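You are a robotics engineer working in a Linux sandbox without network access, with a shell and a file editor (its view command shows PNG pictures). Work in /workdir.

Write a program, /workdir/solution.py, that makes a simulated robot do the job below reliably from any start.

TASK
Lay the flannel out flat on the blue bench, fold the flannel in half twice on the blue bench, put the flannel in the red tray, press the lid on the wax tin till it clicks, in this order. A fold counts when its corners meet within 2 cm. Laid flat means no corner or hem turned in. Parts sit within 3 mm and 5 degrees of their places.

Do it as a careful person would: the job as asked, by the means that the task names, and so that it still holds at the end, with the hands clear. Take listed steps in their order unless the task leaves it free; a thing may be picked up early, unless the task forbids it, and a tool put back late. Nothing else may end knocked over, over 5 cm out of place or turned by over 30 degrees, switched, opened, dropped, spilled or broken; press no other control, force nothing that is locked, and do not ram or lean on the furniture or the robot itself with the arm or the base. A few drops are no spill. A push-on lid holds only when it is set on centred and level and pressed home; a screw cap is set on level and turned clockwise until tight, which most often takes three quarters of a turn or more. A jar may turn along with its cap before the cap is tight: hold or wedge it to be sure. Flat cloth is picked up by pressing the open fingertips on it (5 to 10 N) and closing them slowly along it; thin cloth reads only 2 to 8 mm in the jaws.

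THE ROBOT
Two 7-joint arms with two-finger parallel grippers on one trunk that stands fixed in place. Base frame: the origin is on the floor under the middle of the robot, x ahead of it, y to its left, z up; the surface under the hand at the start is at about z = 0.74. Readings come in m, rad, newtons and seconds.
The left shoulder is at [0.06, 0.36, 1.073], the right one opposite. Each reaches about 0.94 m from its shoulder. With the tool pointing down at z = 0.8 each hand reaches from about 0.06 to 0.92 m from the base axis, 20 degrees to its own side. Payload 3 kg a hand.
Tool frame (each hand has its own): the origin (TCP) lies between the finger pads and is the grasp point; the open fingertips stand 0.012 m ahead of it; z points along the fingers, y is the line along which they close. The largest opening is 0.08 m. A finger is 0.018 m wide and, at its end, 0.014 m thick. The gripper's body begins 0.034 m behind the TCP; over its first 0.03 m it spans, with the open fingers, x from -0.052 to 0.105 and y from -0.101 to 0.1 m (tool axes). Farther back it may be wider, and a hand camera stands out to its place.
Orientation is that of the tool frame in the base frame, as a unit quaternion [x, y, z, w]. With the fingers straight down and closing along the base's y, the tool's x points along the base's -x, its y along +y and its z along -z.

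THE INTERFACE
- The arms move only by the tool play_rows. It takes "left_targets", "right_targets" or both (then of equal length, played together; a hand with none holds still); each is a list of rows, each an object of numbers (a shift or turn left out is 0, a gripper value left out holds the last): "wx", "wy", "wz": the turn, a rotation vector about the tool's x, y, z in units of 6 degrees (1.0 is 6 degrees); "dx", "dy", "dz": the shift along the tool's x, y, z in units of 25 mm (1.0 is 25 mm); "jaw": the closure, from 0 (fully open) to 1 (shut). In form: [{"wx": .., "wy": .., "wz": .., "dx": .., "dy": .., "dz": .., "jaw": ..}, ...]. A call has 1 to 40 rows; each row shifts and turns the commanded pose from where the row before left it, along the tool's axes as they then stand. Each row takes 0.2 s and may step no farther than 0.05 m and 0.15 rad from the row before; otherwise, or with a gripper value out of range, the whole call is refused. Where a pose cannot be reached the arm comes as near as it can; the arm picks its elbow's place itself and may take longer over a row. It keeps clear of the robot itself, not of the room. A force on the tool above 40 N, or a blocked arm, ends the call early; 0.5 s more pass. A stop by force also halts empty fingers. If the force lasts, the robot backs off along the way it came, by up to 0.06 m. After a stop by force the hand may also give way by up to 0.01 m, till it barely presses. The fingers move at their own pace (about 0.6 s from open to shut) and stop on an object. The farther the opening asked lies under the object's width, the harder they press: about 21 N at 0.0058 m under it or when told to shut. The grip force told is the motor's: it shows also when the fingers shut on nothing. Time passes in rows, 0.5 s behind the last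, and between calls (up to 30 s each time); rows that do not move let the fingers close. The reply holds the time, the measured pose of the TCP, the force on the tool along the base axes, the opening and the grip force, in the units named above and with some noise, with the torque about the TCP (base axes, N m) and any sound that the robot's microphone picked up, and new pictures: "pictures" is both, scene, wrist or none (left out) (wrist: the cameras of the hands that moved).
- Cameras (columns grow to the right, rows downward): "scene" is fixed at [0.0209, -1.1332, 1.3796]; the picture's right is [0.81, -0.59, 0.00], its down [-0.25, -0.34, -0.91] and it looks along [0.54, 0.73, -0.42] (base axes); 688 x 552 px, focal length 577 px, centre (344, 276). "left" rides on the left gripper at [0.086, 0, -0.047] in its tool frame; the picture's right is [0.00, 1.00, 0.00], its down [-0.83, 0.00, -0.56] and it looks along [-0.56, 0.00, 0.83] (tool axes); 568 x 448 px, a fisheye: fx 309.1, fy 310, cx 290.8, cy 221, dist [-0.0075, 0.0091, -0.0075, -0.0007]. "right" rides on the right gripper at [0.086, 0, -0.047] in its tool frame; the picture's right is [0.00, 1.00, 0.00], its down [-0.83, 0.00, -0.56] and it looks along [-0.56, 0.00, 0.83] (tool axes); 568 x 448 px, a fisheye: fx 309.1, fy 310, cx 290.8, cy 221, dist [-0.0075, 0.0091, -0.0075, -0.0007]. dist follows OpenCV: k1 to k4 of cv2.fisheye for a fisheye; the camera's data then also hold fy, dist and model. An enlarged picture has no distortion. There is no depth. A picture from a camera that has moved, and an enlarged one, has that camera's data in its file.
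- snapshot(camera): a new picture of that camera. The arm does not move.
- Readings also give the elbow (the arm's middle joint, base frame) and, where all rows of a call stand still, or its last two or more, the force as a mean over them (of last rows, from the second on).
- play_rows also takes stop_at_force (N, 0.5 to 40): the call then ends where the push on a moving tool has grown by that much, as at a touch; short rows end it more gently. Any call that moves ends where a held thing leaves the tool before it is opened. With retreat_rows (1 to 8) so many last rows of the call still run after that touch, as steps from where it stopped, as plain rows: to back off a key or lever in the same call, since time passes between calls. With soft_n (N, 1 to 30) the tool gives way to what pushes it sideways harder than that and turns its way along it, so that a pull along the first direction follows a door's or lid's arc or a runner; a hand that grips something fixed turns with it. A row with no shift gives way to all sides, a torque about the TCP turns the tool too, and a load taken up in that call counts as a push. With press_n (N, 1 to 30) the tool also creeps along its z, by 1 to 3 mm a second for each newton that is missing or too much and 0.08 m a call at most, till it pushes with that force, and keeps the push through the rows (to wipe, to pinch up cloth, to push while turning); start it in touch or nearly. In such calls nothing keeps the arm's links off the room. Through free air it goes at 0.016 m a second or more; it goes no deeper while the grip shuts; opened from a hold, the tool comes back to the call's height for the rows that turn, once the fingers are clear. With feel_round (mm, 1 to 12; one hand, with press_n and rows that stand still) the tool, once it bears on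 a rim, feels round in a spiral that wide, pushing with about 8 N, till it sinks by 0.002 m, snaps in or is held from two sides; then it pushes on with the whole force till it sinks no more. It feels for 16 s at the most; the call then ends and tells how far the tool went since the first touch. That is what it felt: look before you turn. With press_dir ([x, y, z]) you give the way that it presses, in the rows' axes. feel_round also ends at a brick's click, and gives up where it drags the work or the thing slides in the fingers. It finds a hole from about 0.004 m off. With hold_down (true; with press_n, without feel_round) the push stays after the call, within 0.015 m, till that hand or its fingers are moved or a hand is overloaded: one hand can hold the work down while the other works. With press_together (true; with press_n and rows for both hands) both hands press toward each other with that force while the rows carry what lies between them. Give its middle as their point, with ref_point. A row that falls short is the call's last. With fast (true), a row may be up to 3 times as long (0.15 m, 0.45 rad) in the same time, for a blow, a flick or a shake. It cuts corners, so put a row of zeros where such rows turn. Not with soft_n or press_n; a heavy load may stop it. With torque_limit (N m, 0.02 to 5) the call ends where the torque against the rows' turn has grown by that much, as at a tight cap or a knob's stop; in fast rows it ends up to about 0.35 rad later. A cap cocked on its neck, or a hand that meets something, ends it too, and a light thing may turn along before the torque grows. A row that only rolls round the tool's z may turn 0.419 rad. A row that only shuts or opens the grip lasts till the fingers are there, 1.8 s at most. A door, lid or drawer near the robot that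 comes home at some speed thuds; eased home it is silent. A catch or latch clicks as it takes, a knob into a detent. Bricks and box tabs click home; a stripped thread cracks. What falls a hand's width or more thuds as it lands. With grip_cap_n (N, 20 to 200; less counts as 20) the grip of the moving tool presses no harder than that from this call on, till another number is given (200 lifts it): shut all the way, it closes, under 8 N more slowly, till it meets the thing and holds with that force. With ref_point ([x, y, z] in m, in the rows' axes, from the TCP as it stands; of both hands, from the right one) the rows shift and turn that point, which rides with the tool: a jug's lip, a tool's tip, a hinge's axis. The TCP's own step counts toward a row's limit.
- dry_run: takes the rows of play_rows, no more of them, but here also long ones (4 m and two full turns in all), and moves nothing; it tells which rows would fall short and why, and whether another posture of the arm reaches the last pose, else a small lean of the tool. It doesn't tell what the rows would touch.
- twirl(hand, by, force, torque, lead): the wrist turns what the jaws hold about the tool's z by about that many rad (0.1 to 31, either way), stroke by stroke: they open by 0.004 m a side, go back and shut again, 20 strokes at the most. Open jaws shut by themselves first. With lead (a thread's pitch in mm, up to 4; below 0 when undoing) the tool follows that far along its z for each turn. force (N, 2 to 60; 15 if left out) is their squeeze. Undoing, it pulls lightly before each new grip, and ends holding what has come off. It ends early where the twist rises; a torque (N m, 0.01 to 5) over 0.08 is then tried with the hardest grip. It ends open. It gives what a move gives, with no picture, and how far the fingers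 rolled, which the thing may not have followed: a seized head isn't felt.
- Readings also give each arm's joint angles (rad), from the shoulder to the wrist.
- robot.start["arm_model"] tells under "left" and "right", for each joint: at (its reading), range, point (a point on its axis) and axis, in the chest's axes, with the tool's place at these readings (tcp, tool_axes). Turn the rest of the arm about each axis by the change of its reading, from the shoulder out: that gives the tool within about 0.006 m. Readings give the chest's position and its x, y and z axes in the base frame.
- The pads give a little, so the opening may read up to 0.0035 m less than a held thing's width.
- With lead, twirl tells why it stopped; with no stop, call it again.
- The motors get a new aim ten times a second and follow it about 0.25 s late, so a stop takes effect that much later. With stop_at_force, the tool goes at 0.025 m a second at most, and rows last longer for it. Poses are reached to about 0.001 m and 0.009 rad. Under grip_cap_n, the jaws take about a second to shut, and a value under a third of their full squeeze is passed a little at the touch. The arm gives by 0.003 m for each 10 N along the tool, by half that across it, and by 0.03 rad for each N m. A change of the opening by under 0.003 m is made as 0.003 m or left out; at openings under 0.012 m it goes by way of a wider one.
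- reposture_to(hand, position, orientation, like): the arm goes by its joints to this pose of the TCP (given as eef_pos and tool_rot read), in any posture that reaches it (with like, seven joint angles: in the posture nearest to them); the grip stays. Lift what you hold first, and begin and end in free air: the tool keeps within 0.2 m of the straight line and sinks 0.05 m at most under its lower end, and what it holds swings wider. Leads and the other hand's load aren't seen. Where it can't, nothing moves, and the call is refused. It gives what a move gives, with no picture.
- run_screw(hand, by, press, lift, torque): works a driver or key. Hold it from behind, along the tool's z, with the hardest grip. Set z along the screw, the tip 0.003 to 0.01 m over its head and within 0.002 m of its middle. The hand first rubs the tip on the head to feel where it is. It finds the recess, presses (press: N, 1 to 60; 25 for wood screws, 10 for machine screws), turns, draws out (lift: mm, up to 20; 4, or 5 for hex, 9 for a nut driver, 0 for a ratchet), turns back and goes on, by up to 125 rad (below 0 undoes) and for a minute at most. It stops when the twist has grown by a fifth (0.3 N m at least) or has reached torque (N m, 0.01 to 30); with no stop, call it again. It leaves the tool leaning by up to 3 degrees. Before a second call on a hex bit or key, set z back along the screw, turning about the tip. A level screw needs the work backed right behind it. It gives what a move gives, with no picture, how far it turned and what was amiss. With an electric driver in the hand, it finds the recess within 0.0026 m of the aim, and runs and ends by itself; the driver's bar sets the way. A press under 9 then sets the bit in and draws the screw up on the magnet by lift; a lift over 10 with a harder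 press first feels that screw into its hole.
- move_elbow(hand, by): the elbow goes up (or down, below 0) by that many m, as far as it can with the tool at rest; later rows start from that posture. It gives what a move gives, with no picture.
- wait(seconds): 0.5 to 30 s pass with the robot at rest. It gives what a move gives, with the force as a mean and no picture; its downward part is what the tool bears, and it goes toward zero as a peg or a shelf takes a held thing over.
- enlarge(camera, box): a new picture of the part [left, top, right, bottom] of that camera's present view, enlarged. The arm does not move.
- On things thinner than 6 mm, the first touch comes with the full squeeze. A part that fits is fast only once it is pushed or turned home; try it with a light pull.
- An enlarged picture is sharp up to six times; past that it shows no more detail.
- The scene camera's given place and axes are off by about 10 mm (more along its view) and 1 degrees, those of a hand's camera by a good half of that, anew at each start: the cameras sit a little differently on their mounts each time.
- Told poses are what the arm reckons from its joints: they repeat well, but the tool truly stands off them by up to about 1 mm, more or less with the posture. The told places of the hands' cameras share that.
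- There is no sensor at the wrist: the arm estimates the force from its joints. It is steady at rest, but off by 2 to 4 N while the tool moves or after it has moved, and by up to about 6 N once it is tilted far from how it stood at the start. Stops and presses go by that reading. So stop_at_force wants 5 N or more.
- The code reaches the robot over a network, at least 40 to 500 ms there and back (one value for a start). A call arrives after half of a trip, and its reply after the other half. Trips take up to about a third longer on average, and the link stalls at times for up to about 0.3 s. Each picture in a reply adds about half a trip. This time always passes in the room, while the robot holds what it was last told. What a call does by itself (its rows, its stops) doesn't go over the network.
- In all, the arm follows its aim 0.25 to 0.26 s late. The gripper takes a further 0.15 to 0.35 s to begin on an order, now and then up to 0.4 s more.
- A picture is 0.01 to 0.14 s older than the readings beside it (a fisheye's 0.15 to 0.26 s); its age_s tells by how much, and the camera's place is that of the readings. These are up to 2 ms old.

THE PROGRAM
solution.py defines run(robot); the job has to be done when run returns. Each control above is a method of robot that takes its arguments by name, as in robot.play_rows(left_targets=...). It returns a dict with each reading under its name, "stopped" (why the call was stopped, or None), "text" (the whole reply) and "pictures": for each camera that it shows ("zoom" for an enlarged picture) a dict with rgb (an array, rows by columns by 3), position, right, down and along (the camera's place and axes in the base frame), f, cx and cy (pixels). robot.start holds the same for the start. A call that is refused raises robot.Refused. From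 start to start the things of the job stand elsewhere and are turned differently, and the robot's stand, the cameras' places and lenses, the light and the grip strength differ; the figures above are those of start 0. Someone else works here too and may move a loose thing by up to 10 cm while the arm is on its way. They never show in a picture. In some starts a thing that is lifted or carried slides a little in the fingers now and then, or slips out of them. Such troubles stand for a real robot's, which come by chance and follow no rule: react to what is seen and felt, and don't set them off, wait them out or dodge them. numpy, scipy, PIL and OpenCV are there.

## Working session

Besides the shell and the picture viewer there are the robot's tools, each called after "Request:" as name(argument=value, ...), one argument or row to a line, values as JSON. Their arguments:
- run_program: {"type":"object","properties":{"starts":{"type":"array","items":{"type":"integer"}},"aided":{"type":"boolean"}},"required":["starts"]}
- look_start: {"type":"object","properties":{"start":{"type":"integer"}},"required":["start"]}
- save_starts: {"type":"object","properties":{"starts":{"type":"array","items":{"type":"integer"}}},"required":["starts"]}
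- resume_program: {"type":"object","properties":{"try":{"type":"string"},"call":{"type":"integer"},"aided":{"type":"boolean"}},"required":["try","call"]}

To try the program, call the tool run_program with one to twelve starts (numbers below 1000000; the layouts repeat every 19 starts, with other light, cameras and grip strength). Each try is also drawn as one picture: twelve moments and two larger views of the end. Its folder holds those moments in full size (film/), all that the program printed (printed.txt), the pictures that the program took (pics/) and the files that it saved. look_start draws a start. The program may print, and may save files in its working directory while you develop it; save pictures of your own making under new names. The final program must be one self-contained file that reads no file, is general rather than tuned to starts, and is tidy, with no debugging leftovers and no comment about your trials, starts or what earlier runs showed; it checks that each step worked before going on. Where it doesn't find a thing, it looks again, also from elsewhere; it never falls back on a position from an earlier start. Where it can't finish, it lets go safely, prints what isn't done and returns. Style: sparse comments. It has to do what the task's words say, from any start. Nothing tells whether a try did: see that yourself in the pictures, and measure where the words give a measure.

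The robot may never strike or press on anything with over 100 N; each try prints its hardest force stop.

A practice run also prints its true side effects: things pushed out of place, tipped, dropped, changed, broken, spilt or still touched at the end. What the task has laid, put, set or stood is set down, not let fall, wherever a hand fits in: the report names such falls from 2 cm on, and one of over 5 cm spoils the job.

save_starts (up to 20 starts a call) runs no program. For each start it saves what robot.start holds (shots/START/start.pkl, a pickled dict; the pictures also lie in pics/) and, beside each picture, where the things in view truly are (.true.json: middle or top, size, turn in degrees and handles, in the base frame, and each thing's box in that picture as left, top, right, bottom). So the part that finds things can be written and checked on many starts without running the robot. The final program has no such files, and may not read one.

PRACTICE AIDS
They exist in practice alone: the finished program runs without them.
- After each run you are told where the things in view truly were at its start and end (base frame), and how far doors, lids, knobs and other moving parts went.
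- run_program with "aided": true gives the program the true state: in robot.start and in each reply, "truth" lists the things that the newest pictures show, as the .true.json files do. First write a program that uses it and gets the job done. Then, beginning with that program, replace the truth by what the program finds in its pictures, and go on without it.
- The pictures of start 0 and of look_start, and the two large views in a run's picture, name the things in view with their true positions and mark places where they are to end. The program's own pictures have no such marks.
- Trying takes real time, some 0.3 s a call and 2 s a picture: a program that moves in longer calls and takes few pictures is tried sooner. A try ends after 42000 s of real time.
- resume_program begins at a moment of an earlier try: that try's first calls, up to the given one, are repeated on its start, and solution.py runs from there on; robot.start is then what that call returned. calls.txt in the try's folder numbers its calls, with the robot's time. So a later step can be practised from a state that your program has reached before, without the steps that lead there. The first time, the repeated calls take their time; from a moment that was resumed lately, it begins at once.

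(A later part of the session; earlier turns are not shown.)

```bash
cd /workdir; cat src/b_vis.py src/c_find.py
```

```text
# ---------------------------------------------------------------- cameras

class View:
    """A hand camera's picture with its lens; mount corrects the told place (shift, turn) in the camera's axes."""

    def __init__(self, picture, hand, mount=None):
        self.rgb = np.ascontiguousarray(picture['rgb'])
        self.hand = hand
        self.k = np.array(picture['dist']) if picture.get('model') == 'fisheye' else None
        self.f = np.array([picture['f'], picture.get('fy', picture['f'])])
        self.c = np.array([picture['cx'], picture['cy']])
        self.above_fingers = self.c[1] + 0.29 * self.f[1]
        self.told_place = np.array(picture['position'], float)
        self.told_axes = Rotation.from_matrix(np.c_[picture['right'], picture['down'], picture['along']]).as_matrix()
        self.correct(np.zeros(6) if mount is None else mount)

    def correct(self, mount):
        self.place = self.told_place + self.told_axes @ mount[:3]
        self.axes = self.told_axes @ Rotation.from_rotvec(mount[3:6]).as_matrix()

    def bend(self, t):
        t2 = t * t
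        return t * (1 + t2 * (self.k[0] + t2 * (self.k[1] + t2 * (self.k[2] + t2 * self.k[3]))))

    def project(self, points):
        q = (np.asarray(points, float) - self.place) @ self.axes
        if self.k is None:
            scale = 1 / np.maximum(q[..., 2], 1e-6)
        else:
            r = np.hypot(q[..., 0], q[..., 1]) + 1e-12
            t = np.arctan2(r, q[..., 2])
            scale = np.where(t < 1.3, self.bend(t), 9.0) / r
        return q[..., :2] * scale[..., None] * self.f + self.c

    def rays(self, pixels):
        n = (np.asarray(pixels, float) - self.c) / self.f
        r = norm(n) + 1e-12
        t = np.arctan(r) if self.k is None else r.copy()
        for _ in range(0 if self.k is None else 4):
            t += r - self.bend(t)
        return np.concatenate([n * (np.sin(t) / r)[..., None], np.cos(t)[..., None]], -1) @ self.axes.T

    def hit(self, pixels, z):
        d = self.rays(pixels)
        return self.place + d * ((z - self.place[2]) / np.minimum(d[..., 2], -1e-3))[..., None]


class Grid:
    """A level raster over the bench; rows run along x, columns along y."""

    def __init__(self, low, high, step):
        self.low, self.step = np.array(low, float), step
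        self.shape = tuple(np.ceil((np.array(high) - self.low) / step).astype(int))
        self.xy = self.low + np.stack(np.mgrid[:self.shape[0], :self.shape[1]], -1) * step

    def at(self, cells):
        return self.low + np.asarray(cells, float)[..., ::-1] * self.step

    def cell(self, xy):
        return ((np.asarray(xy, float)[..., :2] - self.low) / self.step)[..., ::-1]

    def read(self, image, xy):
        c = np.rint(self.cell(xy)).astype(int)
        return image[np.clip(c[..., 1], 0, self.shape[0] - 1), np.clip(c[..., 0], 0, self.shape[1] - 1)]

    def warp(self, view, z, *images, lowest=None):
        """The images as seen from above on the level z, and where they cover the raster."""
        uv = view.project(np.dstack([self.xy, np.full(self.shape, z)])).astype(np.float32)
        h, w = view.rgb.shape[:2]
        seen = (uv[..., 0] > 1) & (uv[..., 0] < w - 2) & (uv[..., 1] > 1) & (uv[..., 1] < (lowest or h - 2))
        return (*(cv2.remap(image, uv[..., 0], uv[..., 1], cv2.INTER_LINEAR) for image in images), seen)


def tones(view, blur):
    """Yellowness and redness, both nearly independent of the brightness."""
    r, g, b = cv2.split(cv2.GaussianBlur(view.rgb.astype(np.float32), (0, 0), blur) + 6)
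    return ((r + g) / 2 - b) / ((r + g) / 2 + b), (r - g) / (r + g)


def disc(radius):
    return cv2.getStructuringElement(cv2.MORPH_ELLIPSE, (2 * int(radius) + 1,) * 2)


def grow(mask, radius):
    return cv2.dilate(mask.astype(np.uint8), disc(radius)) > 0


def shrink(mask, radius):
    return cv2.erode(mask.astype(np.uint8), disc(radius)) > 0


def largest(mask):
    n, labels, stats, _ = cv2.connectedComponentsWithStats(mask.astype(np.uint8), connectivity=4)
    return labels == 1 + np.argmax(stats[1:, 4]) if n > 1 else np.zeros(mask.shape, bool)


def local_mean(image, mask, sigma):
    w = mask.astype(np.float32)
    return cv2.GaussianBlur(image * w, (0, 0), sigma) / (cv2.GaussianBlur(w, (0, 0), sigma) + 1e-6)


def grain(view, grid, z):
    """The bench's fine mottling as seen from above, and where it is to be seen."""
    yellow, red = tones(view, 1.5)
    blue = ((yellow < -0.045) & (red < 0.02) & (view.rgb.max(2) > 45)).astype(np.float32)
    light, blue, seen = grid.warp(view, z, np.log(view.rgb.astype(np.float32).sum(2) + 10), blue)
    ok = shrink((blue > 0.99) & seen, 4).astype(np.float32)
    return np.clip((local_mean(light, ok, 1.0) - local_mean(light, ok, 5)) * ok, -0.03, 0.03), ok


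def match_grain(views, grid, z, reach):
    """Rows of (view, other view, likeness, pixel, other pixel) for patches of the bench that two views share."""
    maps = [grain(v, grid, z) for v in views]
    half, found = 20, []
    edge = half + reach
    cover = [cv2.blur(ok, (2 * half + 1,) * 2) for _, ok in maps]
    spots = [(i, j) for i in range(edge, grid.shape[0] - edge, 26) for j in range(edge, grid.shape[1] - edge, 26)]
    for a, b in ((a, b) for a in range(len(views)) for b in range(a)):
        for i, j in spots:
            if min(cover[a][i, j], cover[b][i, j]) < 0.85:
                continue
            score = cv2.matchTemplate(maps[b][0][i - edge:i + edge + 1, j - edge:j + edge + 1],
                                      maps[a][0][i - half:i + half + 1, j - half:j + half + 1], cv2.TM_CCOEFF_NORMED)
            _, best, _, (u, v) = cv2.minMaxLoc(score)
            if best < 0.3 or not (0 < u < 2 * reach and 0 < v < 2 * reach):
                continue
            du, dv = ((p - m) / (2 * (2 * best - p - m) + 1e-9) for m, p in
                      ((score[v, u - 1], score[v, u + 1]), (score[v - 1, u], score[v + 1, u])))
            here, there = grid.at([[j, i], [j + u + du - reach, i + v + dv - reach]])
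            found.append((a, b, best, *views[a].project([*here, z]), *views[b].project([*there, z])))
    return np.array(found).reshape(-1, 7)


def calibrate(views):
    """The mounts of both hand cameras, from how their views of the bench's grain fit together."""
    grid = Grid([0.2, -0.8], [1.05, 0.6], 0.002)
    spread = np.array(([0.005] * 3 + [0.01] * 3) * 2)
    x = np.zeros(12)

    def mount(x):
        mounts = dict(zip(HANDS, (x * spread).reshape(2, 6)))
        for v in views:
            v.correct(mounts[v.hand])
        return mounts

    def gaps(x):
        mount(x)
        out = np.zeros((len(pairs), 2))
        for n, v in enumerate(views):
            for side, sign in ((0, 1), (1, -1)):
                pick = pairs[:, side] == n
                out[pick] += sign * v.hit(pairs[pick, 3 + 2 * side:5 + 2 * side], BENCH)[:, :2]
        return out * pairs[:, 2:3]

    for reach, scale in ((20, 0.003), (8, 0.001), (3, 0.0006)):
        mount(x)
        pairs = match_grain(views, grid, BENCH, reach)
        if len(pairs) < 30:
            break
        x = least_squares(lambda x: np.r_[gaps(x).ravel() / scale, 0.6 * x], x, loss='cauchy').x
    log('CAL', len(pairs), (norm(gaps(x)) < 0.001).sum(), repr(x * spread))  # DBG
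    return mount(x)


# ---------------------------------------------------------------- finding things

def around(image, radius, n=16):
    """The image's values on a circle round each cell."""
    size = image.shape[::-1]
    return np.array([cv2.warpAffine(image, np.float32([[1, 0, -u], [0, 1, -v]]), size, borderMode=cv2.BORDER_REPLICATE)
                     for u, v in radius * heading(np.arange(n) * 360 / n)])


def best_cell(score, grid, seen, radius):
    score = np.where(shrink(seen, radius / grid.step), cv2.GaussianBlur(score, (0, 0), 0.8), -1)
    _, best, _, cell = cv2.minMaxLoc(score)
    return grid.at(cell), best


def spot_lid(view, grid, z):
    """The place of the lid's pale ring on the level z, and how well it shows."""
    light, seen = grid.warp(view, z, np.log(view.rgb[..., 0].astype(np.float32) + 20))
    inner, ring, outer = (around(light, (LID_RING + d) / grid.step) for d in (-0.006, 0, 0.0055))
    return best_cell(np.sort(ring - np.maximum(inner, outer), 0)[3:9].mean(0), grid, seen, 0.02)


def spot_tin(view, grid, z):
    """The place of the amber wax on the level z, and how well it shows."""
    yellow, seen = grid.warp(view, z, tones(view, 0.6)[0])
    yellow = np.clip(yellow, -0.05, 0.25)
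    inner, outer = (around(yellow, (TIN_RADIUS + d) / grid.step) for d in (-0.007, 0.006))
    step = np.minimum(inner, np.minimum(inner.min(0), yellow) + 0.05) - outer
    return best_cell(np.sort(step, 0)[3:9].mean(0), grid, seen, 0.025)


def tray_evidence(views, grid):
    """Positive where the views show red on the level of the tray's rim, negative where they show the bench."""
    red, blue = np.zeros((2,) + grid.shape, np.float32)
    for view in views:
        yellowness, redness = tones(view, 0.7)
        r, g, b = cv2.split(view.rgb.astype(np.float32))
        masks = (redness > 0.12) & (g - b < 0.3 * (r - g)) & (r > 40), (yellowness < -0.03) & (redness < 0.02) & (b > 45)
        *masks, seen = grid.warp(view, BENCH + TRAY_RIM, *np.float32(masks), lowest=view.above_fingers)
        red, blue = np.maximum(red, masks[0] * seen), np.maximum(blue, masks[1] * seen)
    return red * (1 - blue) - 0.5 * blue


def find_tray(evidence, grid):
    """The square that takes in most evidence: middle, turn and the share of it seen red."""
    side = round(TRAY_SIZE / grid.step) | 1

    def fit(turn):
        square = cv2.warpAffine(np.pad(np.ones((side, side), np.float32), side // 4),
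                                cv2.getRotationMatrix2D((side // 2 + side // 4,) * 2, turn, 1), (side + side // 4 * 2,) * 2)
        _, best, _, cell = cv2.minMaxLoc(cv2.filter2D(evidence, -1, square, borderType=cv2.BORDER_CONSTANT))
        return best / side ** 2 - 2e-5 * abs(turn), tuple(grid.at(cell)), turn

    turn = max(map(fit, range(-42, 46, 6)))[2]
    share, middle, turn = max(map(fit, range(turn - 3, turn + 4)))
    log('TRAY %.2f' % share, np.array(middle), turn)  # DBG
    return np.array(middle), turn, share


def near_edge(views, z):
    """The x of the bench's edge on the robot's side, and how well it shows."""
    grid = Grid([0.15, -0.6], [0.55, 0.3], 0.002)
    steps = []
    for view in views:
        light, seen = grid.warp(view, z, np.log(view.rgb.astype(np.float32) + 15))
        step = np.zeros(grid.shape)
        step[2:-2] = np.abs(light[4:] - light[:-4]).mean(2)
        steps.append(np.ma.array(step, mask=~shrink(seen, 3)))
    steps = np.ma.concatenate(steps, 1)
    profile = np.where(steps.count(1) > 100, np.ma.median(steps, 1).filled(0), 0)
    strong = np.flatnonzero((profile > 0.5 * profile.max()) & (profile == maximum_filter1d(profile, 9)))
    return grid.low[0] + strong[-1] * grid.step, profile.max()


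def cloth_share(view):
    """For each pixel, how far it is flannel: 0.5 on the outline."""
    yellow, red = tones(view, 0.6)
    sure = largest((yellow > 0.33) & (red < 0.2))
    n, labels = cv2.connectedComponents(shrink((yellow > 0.14) & (red < 0.2), 1).astype(np.uint8), connectivity=4)
    core = (np.bincount(labels[sure], minlength=n) > 30)[labels] & (labels > 0)
    if core.sum() < 50:
        return np.zeros(yellow.shape, np.float32)
    _, g, b = cv2.split(cv2.GaussianBlur(view.rgb.astype(np.float32), (0, 0), 0.6))
    inner, near = shrink(core, 1), grow(core, 4)
    high, low = (local_mean(g - b, mask, 4) for mask in (inner, ~near))
    return np.maximum(np.clip((g - b - low) / np.maximum(high - low, 15), 0, 1) * near, inner).astype(np.float32)


def outline(mask, grid):
    """The mask's outer border as points 1 mm apart, anticlockwise seen from above."""
    found = cv2.findContours(mask.astype(np.uint8), cv2.RETR_EXTERNAL, cv2.CHAIN_APPROX_NONE)[0]
    p = gaussian_filter1d(grid.at(max(found, key=len)[:, 0]), 1.0, axis=0, mode='wrap')
    if cross(p, np.roll(p, -1, 0)).sum() < 0:
        p = p[::-1]
    p = np.vstack([p, p[:1]])
    s = np.r_[0, np.cumsum(norm(np.diff(p, axis=0)))]
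    t = np.arange(0, s[-1], 0.001)
    return np.c_[np.interp(t, s, p[:, 0]), np.interp(t, s, p[:, 1])]


class Tip:
    """A convex point of an outline; arms run back and ahead from it."""

    def __init__(self, line, index):
        n = len(line)
        back, ahead = (fit_line(line[(index + way * np.arange(3, 20)) % n]) for way in (-1, 1))
        self.index = index
        self.arms = {-1: back[1], 1: ahead[1]}
        self.angle = np.degrees(np.arccos(np.clip(back[1] @ ahead[1], -1, 1)))
        self.point = meet(back, ahead) if 40 < self.angle < 140 else line[index]
        self.blunt = norm(line[(index + np.arange(-4, 5)) % n] - self.point).min()
        self.wavy = max(back[2], ahead[2])
        self.square = 78 < self.angle < 106 and self.blunt < 0.003 and self.wavy < 0.00045


class Cloth:
    """The flannel's footprint: what all the views that cover a spot show as flannel."""

    def __init__(self, views, z):
        self.z = z
        shares = [cloth_share(v) for v in views]
        spots = np.vstack([v.hit(np.argwhere(s > 0.5)[::23, ::-1], z)[:, :2] for v, s in zip(views, shares)])
        spots = spots[norm(spots - [0.6, -0.1]) < 0.8]
        self.area, self.whole = 0.0, False
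        self.views = views  # DBG
        if len(spots) < 20:
            return
        self.grid = Grid(spots.min(0) - 0.03, spots.max(0) + 0.03, 0.001)
        share, covered = np.ones(self.grid.shape, np.float32), np.zeros(self.grid.shape, bool)
        for view, s in zip(views, shares):
            s, seen = self.grid.warp(view, z, s, lowest=view.above_fingers)
            share = np.where(seen, np.minimum(share, s), share)
            covered |= seen
        self.mask = largest((share > 0.5) & covered)
        self.area = self.mask.sum() * 1e-6
        if self.area < 0.003:
            return
        self.whole = not (grow(self.mask, 2) & ~covered).any()
        self.middle = self.grid.xy[self.mask].mean(0)
        self.depth = cv2.distanceTransform(self.mask.astype(np.uint8), cv2.DIST_L2, 3) * 0.001
        self.line = line = outline(self.mask, self.grid)
        a, b = line - np.roll(line, 9, 0), np.roll(line, -9, 0) - line
        self.along = unit(a + b)
        self.bend = gaussian_filter1d(np.arctan2(cross(a, b), (a * b).sum(1)), 1.0, mode='wrap')
        peaks = (self.bend > 0.6) & (self.bend == maximum_filter1d(self.bend, 13, mode='wrap'))
        self.tips = [Tip(line, i) for i in np.flatnonzero(peaks)]

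    def still_there(self, views, margin):
        """Whether newer views still show flannel all over the footprint."""
        for view in views:
            yellow, seen = self.grid.warp(view, self.z, tones(view, 1.0)[0], lowest=view.above_fingers)
            bare = (self.depth > margin) & seen & (yellow < 0)
            bare.sum() > 50 and log('BARE', bare.sum())  # DBG
            if bare.sum() > 300:
                return False
        return True

    def hem(self, tip, way):
        """How many mm the outline runs on from a tip without a sharp turn."""
        ahead = (tip.index + way * np.arange(14, 380)) % len(self.line)
        heads = self.along[ahead] * way
        so_far = unit(self.line[ahead] - tip.point)
        off = (heads * so_far).sum(1) < np.cos(np.radians(32))
        off[:-8] &= off[8:]
        return 14 + (int(np.argmax(off)) if off.any() else len(off))

    def under(self, p):
        """How far inside the outline both open fingertips come down."""
        return self.grid.read(self.depth, fingertips(p)).min()

    def quad(self):
        """The corners of the four straight sides that fit the outline best, and how far it strays from them."""
        box = cv2.boxPoints(cv2.minAreaRect((self.line * 1000).astype(np.float32))).astype(float) / 1000
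        corners = box if cross(box[1] - box[0], box[2] - box[1]) > 0 else box[::-1]
        for _ in range(2):
            away = np.array([to_segment(self.line, a, b) for a, b in zip(corners, np.roll(corners, -1, 0))])
            plain = norm(self.line[:, None] - corners).min(1) > 0.012
            sides = [self.line[plain & (away.argmin(0) == k)] for k in range(4)]
            if min(map(len, sides)) < 20:
                return corners, 1.0
            lines = [fit_line(side) for side in sides]
            corners = np.array([meet(lines[k - 1], lines[k]) for k in range(4)])
        away = np.array([to_segment(self.line, a, b) for a, b in zip(corners, np.roll(corners, -1, 0))])
        return corners, away.min(0).max()


def fingertips(p):
    return p[:2] + np.outer([-1, 1], (PINCH / 2 + 0.003) * heading(p[3] + 90))


def fit_ring(view, image, rough, z, radius, edge):
    """The circle (x, y, radius) of a bright ring, or of a bright disc's edge, on the level z, or None."""
    rays = heading(np.arange(0, 360, 5.0))
    radii = radius + np.arange(-0.005, 0.005, 0.0001)
    circle = np.r_[rough, radius]
    for _ in range(2):
        spots = circle[:2] + radii[:, None] * rays[:, None]
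        uv = view.project(np.dstack([spots, np.full(spots.shape[:2], z)])).astype(np.float32)
        profile = cv2.remap(image, uv[..., 0], uv[..., 1], cv2.INTER_LINEAR)
        strength = gaussian_filter1d(-profile if edge else profile, 5, axis=1, order=int(edge), mode='nearest')
        rim = spots[np.arange(len(rays)), strength.argmax(1)]
        circle = least_squares(lambda c: (norm(rim - c[:2]) - c[2]) / 0.0002, circle, loss='cauchy', x_scale=0.001).x
    scatter = np.median(abs(norm(rim - circle[:2]) - circle[2]))
    log('RING', circle, scatter.round(5))  # DBG
    return circle if scatter < 0.0005 and abs(circle[2] - radius) < 0.003 else None


def find_lid(view, near, z, within=0.11):
    rough, score = spot_lid(view, Grid(near - within, near + within, 0.001), z)
    return fit_ring(view, view.rgb[..., 0].astype(np.float32), rough, z, LID_RING, False) if score > 0.06 else None


def find_tin(view, near, z, within=0.11):
    rough, score = spot_tin(view, Grid(near - within, near + within, 0.001), z)
    return fit_ring(view, tones(view, 0.6)[0], rough, z, TIN_RADIUS - 0.001, True) if score > 0.15 else None
```

```bash
cd /workdir; cat src/d_plan.py src/f_lid.py src/g_run.py; cat dev/build.sh dev/m1.py dev/s1.py dev/v2.py
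```

```text
# ---------------------------------------------------------------- planning

# A grasp is a spot and the direction along which the fingers close. It lies this far from an edge
# that runs beside the fingers, and this far from one that the outer finger stands on.
BESIDE, BEYOND = 0.012, PINCH / 2 + 0.0105
# A corner that is pinched may stay turned in, so the fingers keep this much farther off.
SPARED = 0.03
# A corner that falls this far short of its place is turned in.
BLUNT = 0.0135


class Bench:
    """What is known of the bench: its near edge and where the tray, the tin and the lid stand."""

    grid = Grid([0.2, -0.78], [1.02, 0.52], 0.002)

    def __init__(self, edge):
        self.edge = edge
        self.tray = self.tin = self.lid = None

    def update(self, views):
        """Takes in new views; forgets the tray's place where they speak against it."""
        right_side = Grid([self.edge, -0.75], [0.92, 0.15], 0.002)
        for name, spot, height, least in (('lid', spot_lid, LID_HEIGHT, 0.06), ('tin', spot_tin, TIN_HEIGHT, 0.2)):
            place, score = max((spot(v, right_side, BENCH + height) for v in views), key=lambda found: found[1])
            if score > least:
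                setattr(self, name, place)
        self.update_tray(views)
        if self.tray:
            self.map_room()

    def update_tray(self, views):
        grid = Grid([self.edge, -0.3], [1.0, 0.6], 0.002)
        evidence = tray_evidence(views, grid)
        middle, turn, share = find_tray(evidence, grid)
        self.tray and log('TRAYFIT %.3f' % (share - evidence[self.to_tray(grid.xy) < 0].mean()))  # DBG
        if share > 0.85:
            self.tray = middle, turn
        elif self.tray and share > evidence[self.to_tray(grid.xy) < 0].mean() + 0.07:
            self.tray = None

    def map_room(self):
        """Maps the room for cloth on the bench, and for fingers, which also fit into the tray."""
        to_tray = self.to_tray(self.grid.xy)
        small = [norm(self.grid.xy - p) - LID_RADIUS for p in (self.tin, self.lid) if p is not None]
        self.room = np.minimum.reduce([to_tray] + small)
        self.finger_room = np.minimum.reduce([np.abs(to_tray + 0.007) - 0.007, self.grid.xy[..., 0] - self.edge + 0.005] + small)

    def to_tray(self, xy):
        middle, turn = self.tray
        d = np.abs((xy - middle) @ heading(np.array([turn, turn + 90])).T) - TRAY_SIZE / 2
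        return norm(np.maximum(d, 0)) + np.minimum(d.max(-1), 0)

    def fingers_fit(self, p):
        tips = p[:2] + np.outer(np.linspace(-1, 1, 5), (PINCH / 2 + 0.008) * heading(p[3] + 90))
        return self.grid.read(self.finger_room, tips).min() > 0.014

    def in_reach(self, poses):
        """Whether the hands get there, and keep off the wall behind the bench."""
        return all(p[0] < self.edge + BENCH_DEPTH - 0.13 and spare_reach(h, p[:2], p[2], leaning(h, p)[4]) > 0
                   for h, p in poses.items())

    def sites(self, pair, size, turns, ways, then, lead=BESIDE, run_up=0.05, overrun=0.0):
        """Where to let go of a piece that is dragged along way * heading(turn), as (pair, way), the best first.

        size is the piece's length and width, lead how far it reaches ahead of the hands; then are
        the two spots (behind the hands, to their left) that are likely to be pinched next, and
        overrun is how far the fingers go on once they have let go.
        """
        length, width = size
        middles = Grid([self.edge, -0.45], [min(0.84, self.edge + BENCH_DEPTH - 0.14), 0.12], 0.006).xy.reshape(-1, 2)
        across = np.linspace(-width / 2, width / 2, 10)
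        piece = np.array([(u, v) for u in np.linspace(lead - length, lead, 10) for v in across])
        trail = np.array([(lead - length - u, v) for u in np.arange(0.025, run_up + 0.01, 0.025) for v in across])
        fingers = []
        for hand, yaw in zip(HANDS, pair.yaws):
            outward = SIDE[hand] * (pair.span + pair.slack() * np.array([0, 1])) / 2
            fingers += [(u, v) + t * heading(yaw + 90) for u in {overrun, 0, -0.025, -0.05} for v in outward for t in (-0.031, 0, 0.031)]
        found = []
        for turn, way in ((turn, way) for turn in turns for way in ways):
            axes = np.array([way * heading(turn), heading(turn + 90)])
            later = sorted(np.array(then) * [-1, 1] @ axes, key=lambda p: -p[1])
            spare, gap = [], []
            for left, right in (np.outer([1, -1], (pair.span + pair.slack()) / 2 * axes[1]), later):
                left, right = middles + left, middles + right
                spare.append(np.minimum(spare_reach('left', left, TOUCH), spare_reach('right', right, TOUCH)))
                gap.append(arm_gap(left, right) - np.minimum(0.165, norm(left - right) - 0.006))
            for hand in HANDS:
                start = middles - (length + 0.05) * axes[0] + SIDE[hand] * pair.span / 2 * axes[1]
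                spare[1] = np.minimum(spare[1], np.max([spare_reach(hand, start, TOUCH + length, lean) for lean in (-30, 0, 30)], 0))
            ok = np.flatnonzero((spare[0] > 0.002) & (gap[0] > -0.02))
            spots = middles[ok, None] + np.array(fingers) @ axes
            ok = ok[np.minimum(self.grid.read(self.room, spots), spots[..., 0] - self.edge + 0.012).min(1) > 0.014]
            if not len(ok):
                continue
            spots = middles[ok, None] + piece @ axes
            room = np.minimum(self.grid.read(self.room, spots), spots[..., 0] - self.edge - 0.008)
            swept = self.grid.read(self.room, middles[ok, None] + trail @ axes).min(1)
            score = (ease(room.min(1), 0.012) + np.minimum(room, 0).sum(1) / 0.05 + 0.5 * ease(swept, 0.012)
                     + 0.3 * ease(spare[0][ok], 0.015) + 0.3 * ease(spare[1][ok], 0.015)
                     + 0.3 * ease(gap[0][ok], 0.01) + 0.4 * ease(gap[1][ok], 0.004)
                     - 0.004 * abs(abs(turn) - turns[0]) - 1.5 * spots[..., 0].min(1))
            k = np.argmax(score)
            found.append((score[k], pair.but(middle=middles[ok[k]], turn=turn), way))
            found[-1][1].__class__.told = {**getattr(Pair, 'told', {}), (turn, way): (score[k], middles[ok[k]], turn, way, pair.span, 'room', room[k].min(), swept[k], 'spare', spare[0][ok[k]], spare[1][ok[k]], 'gap', gap[0][ok[k]], gap[1][ok[k]])}  # DBG
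        [log('SITE', *[a if isinstance(a, str) else np.round(a, 3) for a in Pair.told[p.turn, w]]) for _, p, w in sorted(found, key=lambda site: -site[0])[:1]]  # DBG
        return [site[1:] for site in sorted(found, key=lambda site: -site[0])]

    def fitting(self, cloth, *grasps):
        """The pair that takes two grasps, if the arms can."""
        poses = sorted((pose(spot, TOUCH, bearing(closing) - 90) for spot, closing in grasps), key=lambda p: -p[1])
        if not all(cloth.under(p) > 0.004 and self.fingers_fit(p) for p in poses):
            return None
        for order in (poses, poses[::-1]):
            pair = Pair.of(*order)
            # Each camera points away from the other hand, or at the robot.
            pair.yaws = wrap(pair.yaws + [70, -70], 180) - [70, -70]
            if (all(spare_reach(h, p[:2], TOUCH) > 0.001 for h, p in zip(HANDS, order))
                    and pair.clear() and pair.but(span=pair.span - 0.8 * pair.slack()).clear()):
                return pair
        return None


def ease(margin, scale):
    """Rises with a margin and levels off at 0 once there is plenty of it."""
    x = margin / scale
    return np.where(x > 0, -np.exp(-np.abs(x)), x - 1)


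def corner_grasps(tip, way):
    """The grasps at a corner that close along and across the hem that runs the given way."""
    hem, side = tip.arms[way], tip.arms[-way]
    start = tip.point + hem * SPARED
    return (start + hem * BEYOND + side * BESIDE, hem), (start + hem * BESIDE + side * BEYOND, side)


def edge_grasps(cloth, index):
    """The grasps at a point of the outline that close along and across it."""
    point, along = (a[index % len(a)] for a in (cloth.line, cloth.along))
    inward = heading(bearing(along) + 90)
    return (point + inward * BESIDE, along), (point + inward * BEYOND, inward)


def whole_hem_holds(cloth):
    """Holds at two clean corners with a hem between them, as (merit, grasp, other grasp)."""
    corners = [tip for tip in cloth.tips if tip.square]
    for tip, end, way in product(corners, corners, (-1, 1)):
        run, length = cloth.hem(tip, way), (end.index - tip.index) * way % len(cloth.line)
        if length < run + 15 and abs(length / 1000 - CLOTH) < 0.03:
            merit = 1.0 - 200 * (tip.wavy + end.wavy) + min(run, 330) / 1000
            for (i, a), (j, b) in product(enumerate(corner_grasps(tip, way)), enumerate(corner_grasps(end, -way))):
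                yield merit - (0.4 if i != j else 0.1 * (1 - i)), a, b


def hem_holds(cloth):
    """Holds on a straight stretch of the outline that runs from a tip; a clean corner is best."""
    for tip, way in product(cloth.tips, (-1, 1)):
        for length in range(min(cloth.hem(tip, way), 330) - 45, 170, -10):
            stretch = cloth.line[(tip.index + way * np.arange(20, length + 20)) % len(cloth.line)]
            if tip.square:
                first, merit = corner_grasps(tip, way), min(cloth.hem(tip, -way), 100) / 2000
            elif to_segment(stretch, stretch[0], stretch[-1]).max() < 0.008:
                first, merit = (edge_grasps(cloth, tip.index + way * 55)[0], edge_grasps(cloth, tip.index + way * 40)[1]), -0.08
            else:
                continue
            for a, b, bonus in zip(first, edge_grasps(cloth, tip.index + way * length), (0, 0.03)):
                yield merit + bonus + length / 1000, a, b


def rim_grasps(cloth):
    """Grasps just inside the outline, as (merit, grasp); those at corners are best."""
    ends = [(t.index, 0.095 if t.square else 0.02) for t in cloth.tips] + [(k, 0) for k in range(0, len(cloth.line), 40)]
    inside = cloth.grid.xy[::2, ::2][cloth.depth[::2, ::2] > 0.009]
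    corners = np.array([t.point for t in cloth.tips if t.square]).reshape(-1, 2)
    for k, bonus in ends:
        near = inside[norm(inside - cloth.line[k]) < 0.075]
        for closing in heading(np.arange(0, 180, 30)):
            tips = near[:, None] + np.outer([-1, 1], (PINCH / 2 + 0.003) * closing)
            spared = (norm(tips[:, :, None] - corners) > SPARED + 0.008).all((1, 2))
            fit = near[spared & (cloth.grid.read(cloth.depth, tips).min(1) > 0.009)]
            if len(fit):
                away = norm(fit - cloth.line[k])
                yield bonus - away.min(), (fit[away.argmin()], closing)


def rim_holds(cloth):
    """Holds well apart on the rim; on a wide footprint, both on one side of it."""
    grasps = list(rim_grasps(cloth))
    for i, (merit, a) in enumerate(grasps):
        for other, b in grasps[:i]:
            apart = norm(a[0] - b[0])
            if 0.13 < apart < 0.36:
                athwart = max(cloth.grid.read(cloth.depth, (a[0] + b[0]) / 2) - 0.04, 0) * (cloth.area > 0.62 * CLOTH ** 2)
                yield 0.3 * min(apart, 0.28) + merit + other - 3 * athwart, a, b


def folded(cloth, folds):
    """The footprint's corners, a long side first, if it is that of the flannel laid flat and folded so many times."""
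    corners, stray = cloth.quad()
    sides = norm(np.roll(corners, -1, 0) - corners)
    first = int(sides[1::2].sum() > sides[::2].sum())
    corners, sides = np.roll(corners, -first, 0), np.roll(sides, -first)
    blunt = max(norm(cloth.line - c).min() for c in corners)
    off = sides - CLOTH * np.tile([(1, 1), (1, 0.5), (0.5, 0.5)][folds], 2)
    skew = abs(norm(corners[0] - corners[2]) - norm(corners[1] - corners[3]))
    log('SHAPE', folds, 'off', off, 'stray %.4f blunt %.4f skew %.4f area %.3f' % (stray, blunt, skew, cloth.area / CLOTH ** 2), corners.round(3).tolist())  # DBG
    fine = -0.016 < off.min() and off.max() < 0.012 and stray < 0.0115 and skew < 0.025 and blunt < BLUNT
    return corners if fine else None


def turned_corner(cloth):
    """Where a corner belongs that is turned in a little, on a flannel that else lies flat."""
    corners, stray = cloth.quad()
    blunt = np.array([norm(cloth.line - c).min() for c in corners])
    square = np.abs(norm(np.roll(corners, -1, 0) - corners) - CLOTH).max() < 0.025
    if square and stray < 0.025 and BLUNT < blunt.max() < 0.03:
        return corners[blunt.argmax()]


# ---------------------------------------------------------------- the lid

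class Lid:
    HAND = 'right'
    GRIP = BENCH + 0.0145
    CARRY = GRIP + TIN_HEIGHT + 0.018
    SEATED = GRIP + TIN_HEIGHT - 0.0075

    def __init__(self, cell):
        self.cell, self.arms, self.bench = cell, cell.arms, cell.bench
        self.yaw = 0.0

    def over(self, xy, z, **options):
        return self.arms.move({self.HAND: pose(xy, z, self.yaw)}, **options)

    def view(self, xy, z):
        return self.cell.views(self.over(xy, z, rest=2, pictures='wrist'))[0]

    def height(self):
        return self.arms.place(self.HAND)[2]

    def holding(self):
        return abs(self.arms.width(self.HAND) - 2 * LID_RADIUS) < 0.005

    def park(self):
        self.arms.move(*self.cell.route(Pair([0.42, -0.05], 0, 0.7, [0, 0]), 1.0), opening=0.08)

    def locate(self, name, find, z):
        """A thing's middle, from two opposite views, in which the camera's errors cancel."""
        near = getattr(self.bench, name)
        for _ in range(3 if near is not None else 0):
            easy, found = easy_yaw(self.HAND, near), []
            for self.yaw in sorted((easy - 90, easy + 90), key=lambda yaw: abs(yaw - self.yaw)):
                found.append(find(self.view(near, z + 0.09), near, z))
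            seen = [circle[:2] for circle in found if circle is not None]
            if not seen:
                break
            before, near = near, np.mean(seen, 0)
            log('FOUND', name, seen, near, {k: o['centre'] for k, o in self.arms.truth.items() if 'wax' in k})  # DBG
            if len(seen) == 2 and norm(seen[0] - seen[1]) < 0.012 and norm(near - before) < 0.02:
                setattr(self.bench, name, near)
                return near
        setattr(self.bench, name, None)
        self.cell.find_things()
        self.park()
        raise Mishap(f'the {name} is not to be seen')

    def in_hand(self, view):
        """The lid's ring in the tool's axes, as (x, y, radius), or None."""
        tcp = self.arms.place(self.HAND)
        circle = find_lid(view, tcp[:2], tcp[2] - self.GRIP + BENCH + LID_HEIGHT, 0.035)
        if circle is not None:
            return np.r_[self.arms.rotation(self.HAND).inv().apply([*(circle[:2] - tcp[:2]), 0])[:2], circle[2]]

    def pick_up(self, lid, tin):
        """Grips the lid; returns how it lies in the fingers."""
        easy = easy_yaw(self.HAND, (lid + tin) / 2)
        self.yaw = easy + wrap(bearing(lid - tin) - easy, 180)
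        circle = find_lid(self.view(lid, BENCH + 0.07), lid, BENCH + LID_HEIGHT)
        if circle is None or norm(circle[:2] - lid) > 0.007:
            raise Mishap('the lid has moved')
        self.over(lid, self.GRIP + 0.018)
        if self.over(lid, self.GRIP, stop_at_force=9)['stopped']:
            raise Mishap('something is in the way of the fingers')
        self.arms.jaws([self.HAND], 0, grip_cap_n=35)
        ring = self.in_hand(self.view(lid, self.GRIP + 0.002))
        if not self.holding() or ring is None or norm(ring[:2]) > 0.008:
            raise Mishap('the grip on the lid is off')
        return ring

    def check_grip(self, view, ring):
        now = self.in_hand(view) if self.holding() else None
        log('INHAND', ring, now)  # DBG
        if now is None or norm(now[:2] - ring[:2]) > 0.0012 or abs(now[2] - ring[2]) > 0.0004:
            raise Mishap('the lid has slipped')

    def set_on(self, lid, tin, ring):
        self.over(lid, self.CARRY)
        view = self.view(tin + 0.06 * heading(self.yaw), self.CARRY)
        self.check_grip(view, ring)
        circle = find_tin(view, tin, BENCH + TIN_HEIGHT)
        if circle is None or norm(circle[:2] - tin) > 0.008:
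            raise Mishap('the tin has moved')
        self.check_grip(self.view(tin, self.CARRY - 0.008), ring)
        self.over(tin, self.SEATED, step=0.003, stop_at_force=6)
        self.arms.stay([self.HAND], 4, press_n=7)
        if self.holding() and self.height() > self.SEATED + 0.002:
            self.arms.stay([self.HAND], 6, press_n=8, feel_round=3)
        if not self.holding() or self.height() > self.SEATED + 0.002:
            raise Mishap('the lid does not go on')

    def press_home(self):
        """Presses till it clicks: first in the grip, then with the shut fingers on its middle."""
        arms, hands = self.arms, [self.HAND]
        middle = arms.place(self.HAND)[:2]
        for force in (18, 30):
            if not arms.clicked:
                arms.stay(hands, 6, press_n=force)
        arms.jaws(hands, 0.075)
        self.over(middle, self.CARRY)
        if not arms.clicked:
            arms.jaws(hands, 0)
            self.over(middle, self.SEATED + 0.008, stop_at_force=9)
            arms.stay(hands, 8, press_n=30)
            if not arms.clicked:
                arms.play({self.HAND: [dict(dz=0.04)] * 8})
            self.over(middle, self.CARRY)
            arms.jaws(hands, 0.08)

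    def let_go(self):
        """Puts the lid back where it lay, if it is still held."""
        if self.arms.width(self.HAND) < 0.07:
            if self.holding():
                self.over(self.arms.place(self.HAND), self.CARRY + 0.01 if self.height() > self.GRIP + 0.01 else self.height())
                self.over(self.bench.lid, self.height())
                self.over(self.bench.lid, self.GRIP, stop_at_force=6)
            self.arms.jaws([self.HAND], 0.08)
        self.over(self.arms.place(self.HAND), max(self.height(), HOVER))

    def undone(self):
        return STEPS[-1:]

    def do(self):
        self.park()
        for _ in range(8):
            try:
                tin = self.locate('tin', find_tin, BENCH + TIN_HEIGHT)
                lid = self.locate('lid', find_lid, BENCH + LID_HEIGHT)
                ring = self.pick_up(lid, tin)
                self.arms.clicked = False
                self.set_on(lid, tin, ring)
                break
            except Mishap as mishap:
                log('MISHAP', mishap)  # DBG
                trouble = mishap
                self.let_go()
        else:
            raise GiveUp(trouble)
        self.press_home()
        top = BENCH + TIN_HEIGHT + 0.003
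        if find_lid(self.view(tin, top + 0.09), tin, top) is None or not self.arms.clicked:
            raise GiveUp('the lid has not clicked home')
        log('LID DONE', {k: (o['centre'], o['tilt']) for k, o in self.arms.truth.items() if 'wax' in k})  # DBG
        self.park()


def run(robot):
    cell = Cell(robot)
    job = None
    try:
        cell.begin()
        for kind in (Flannel, Lid):
            job = kind(cell)
            job.do()
    except (GiveUp, Mishap) as trouble:
        print(f'Stopped: {trouble}. Not done: {", ".join(job.undone() if job else STEPS)}.')
        with suppress(GiveUp, Mishap):
            if job:
                job.let_go()
            cell.arms.move(*cell.route(cell.arms.pair(), LOOK))
    else:
        print('The flannel lies folded in the tray and the lid has clicked home.')
#!/bin/bash
cd /workdir; F=""; for n in "$@"; do F="$F dev/$n.py"; done; cat src/[a-g]_*.py $F > solution.py; python3 -m py_compile solution.py && wc -l solution.py
ROUNDS = 14
def take2(cell, f, arms, inside=0.008, opening=0.046, force=5, beside=BESIDE, part=0.018, rise=0.005):
    cloth = cell.survey(0.008)
    corners = folded(cloth, 2)
    sides = np.roll(corners, -1, 0) - corners
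    k = np.argmax(heading(bearing(sides) - 90) @ f.crease)
    inward, along = heading(bearing(sides[k]) + 90), unit(sides[k])
    spots = [corners[k] + along * beside + inward * inside, corners[k] + sides[k] - along * beside + inward * inside]
    pair = Pair.of(*sorted((pose(s, TOUCH, bearing(inward) - 90) for s in spots), key=lambda p: -p[1]))
    pair.yaws = wrap(pair.yaws + [70, -70], 180) - [70, -70]
    f.hover(pair, cloth, opening)
    f.reach_down(pair, HANDS, force)
    arms.jaws_beside(HANDS, part, inward, 0.004)
    arms.move({h: arms.pose(h) + [0, 0, rise, 0, 0] for h in HANDS})
    for o in (0.0105,):
        arms.jaws(HANDS, o)
    arms.jaws(HANDS, 0, grip_cap_n=20); snap(arms, 'shut', pair)
    pair = arms.pair()
    at = lambda d, z: pair.but(middle=pair.middle + d * inward).at(TOUCH + z)
    f.carry(at(0.003, 0.03), at(0.03, 0.09), at(0.08, 0.14), at(0.1, 0.19), step=0.03)
    return arms.pair()


def lay_tray(cell, f, arms, pair, reach=0.168):
    tray, turn = cell.bench.tray
    ahead = heading(turn)
    rim = pair.but(middle=tray - TRAY_SIZE / 2 * ahead, turn=turn)
    at = lambda d, z: rim.but(middle=rim.middle + d * ahead).at(TOUCH + z)
    f.carry(*pair.sweep(rim.but(middle=rim.middle - 0.035 * ahead), TOUCH + 0.19, TOUCH + 0.19), rest=2); snap(arms, 'hang', rim)
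    f.carry(at(-0.035, 0.15), at(0, 0.14), at(0.04, 0.105), at(0.08, 0.06), step=0.02); snap(arms, 'rim', rim)
    f.carry(at(0.12, 0.04), at(0.15, 0.022), at(reach, 0.017), step=0.02); snap(arms, 'laid', rim)
    f.leave_crease(ahead)
    cell.spot = tray
    cloth = cell.survey(0.012); f.stage = STOWED; f.draw(cloth); print('accepted', folded(cloth, 2) is not None); snap(arms, 'end', rim)
    print([l[:100] for l in open('log.txt') if l.startswith('SHAPE')][-1])
def run(robot):
    cell, f, arms = setup(robot)
    pair = take2(cell, f, arms, inside=0.005, part=0.018, rise=0.012); snap(arms, 'hang')
    z = arms.height()
    f.carry(pair.but(span=pair.span + 0.03).at(z), step=0.003, stop_at_force=6); print('span', pair.span, arms.pair().span, arms.force('left'), arms.force('right')); snap(arms, 'taut')
    f.carry(pair.but(span=arms.pair().span - 0.003).at(z)); snap(arms, 'eased')
    rows = [dict(dz=1.6), dict(dx=0.0), dict(dz=-3.2), dict(dz=3.2), dict(dz=-3.2), dict(dz=1.6), dict(dx=0.0)]
    arms.play({h: rows for h in HANDS}, fast=True); snap(arms, 'shaken')
    arms.jaws(['right'], 0.0075); snap(arms, 'loose')
    arms.jaws(['right'], 0, grip_cap_n=20); snap(arms, 'again')
```

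```bash
cd /workdir; cat dev/cu.py | head -40; cat dev/ld.py; python3 dev/cu.py 2>&1 | tail -50 | cut -c1-200
```

```text
"""Corner heights after each round, with the distance of each corner from the hands at release."""
import sys,re,glob,numpy as np
for d in sorted(glob.glob(f'/workdir/runs/{sys.argv[1]}*')):
    print(d.split('/')[-1]); L=open(d+'/log.txt').read().splitlines(); hold='';lay='';hands=None;prev=None
    for l in L:
        if 'TRUE' in l: true=np.array(eval(re.search(r'\[\[.*\]\]',l).group(0)))
        if l.startswith('HOLD'):
            hold=' '.join(l.split()[1:3])[:11]; y=re.findall(r'\[ *(-?[\d.]+) +(-?[\d.]+) *\]$',l); hold+=' y%.0f'%float(y[0][0]) if y else ''
        if l.startswith('LAY '): lay=l[4:16]
        if l.startswith('#') and 'l:[' in l:
            p=[np.array([float(x) for x in m.split()][:3]) for m in re.findall(r'[lr]:\[([^\]]*)\]',l)]
            if max(q[2] for q in p)<0.78: hands=p
        if l.startswith('STAGE'):
            a=float(l.split()[-1])
            if a>0.8 and hands: print('  ',l[6:9],a,hold,lay,' '.join('%d@%d'%((t[2]-.74)*1e3,min(np.linalg.norm(t[:2]-q[:2]) for q in hands)*1e3) for t in true))
"""Loads the surveys of logged runs: for d, s in surveys('035')."""
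import sys,re,glob,os,json,pickle,numpy as np,cv2
src=''.join(open(f).read() for f in sorted(glob.glob('/workdir/src/[a-g]_*.py'))).replace("LOG = open('log.txt', 'a')","LOG = open('/dev/null', 'a')")
exec(src,globals())
def picture(f):
    p=json.load(open(f[:-4]+'.json')); p['rgb']=cv2.imread(f)[...,::-1]; return p
def events(d):
    """Yields (line, newest picture files, newest true corners)."""
    nums=sorted({int(os.path.basename(f)[:3]) for f in glob.glob(d+'/pics/*t.json')})[1:]; k=-1; true=None; fs={}
    for l in open(d+'/log.txt'):
        if l.startswith('#') and 'play_rows' in l and l.strip().endswith(']'):
            k+=1; fs={h:f'{d}/pics/{nums[k]:03d}_{h}.png' for h in HANDS if k<len(nums) and os.path.exists(f'{d}/pics/{nums[k]:03d}_{h}.png')}
        if 'TRUE' in l: true=np.array(eval(re.search(r'\[\[.*\]\]',l).group(0)))
        yield l,fs,true
def views_of(d,fs):
    m=pickle.load(open(d+'/cal.pkl','rb'))[0]; return [View(picture(f),h,m[h]) for h,f in fs.items()]
def surveys(*prefixes):
    for d in sorted(x for p in prefixes for x in glob.glob(f'/workdir/runs/{p}*')):
        if not os.path.exists(d+'/cal.pkl') or not os.path.exists(d+'/log.txt'): continue
        for l,fs,true in events(d):
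            if l.startswith('STAGE') and len(l.split())>5: yield d,int(l.split()[1]),int(l.split()[3]),float(l.split()[-1]),fs,true
def short(d): return d.split('/')[-1][:3]+'_'+d.split('start')[1]
Traceback (most recent call last):
  File "/workdir/dev/cu.py", line 3, in <module>
    for d in sorted(glob.glob(f'/workdir/runs/{sys.argv[1]}*')):
                                               ~~~~~~~~^^^
IndexError: list index out of range
```

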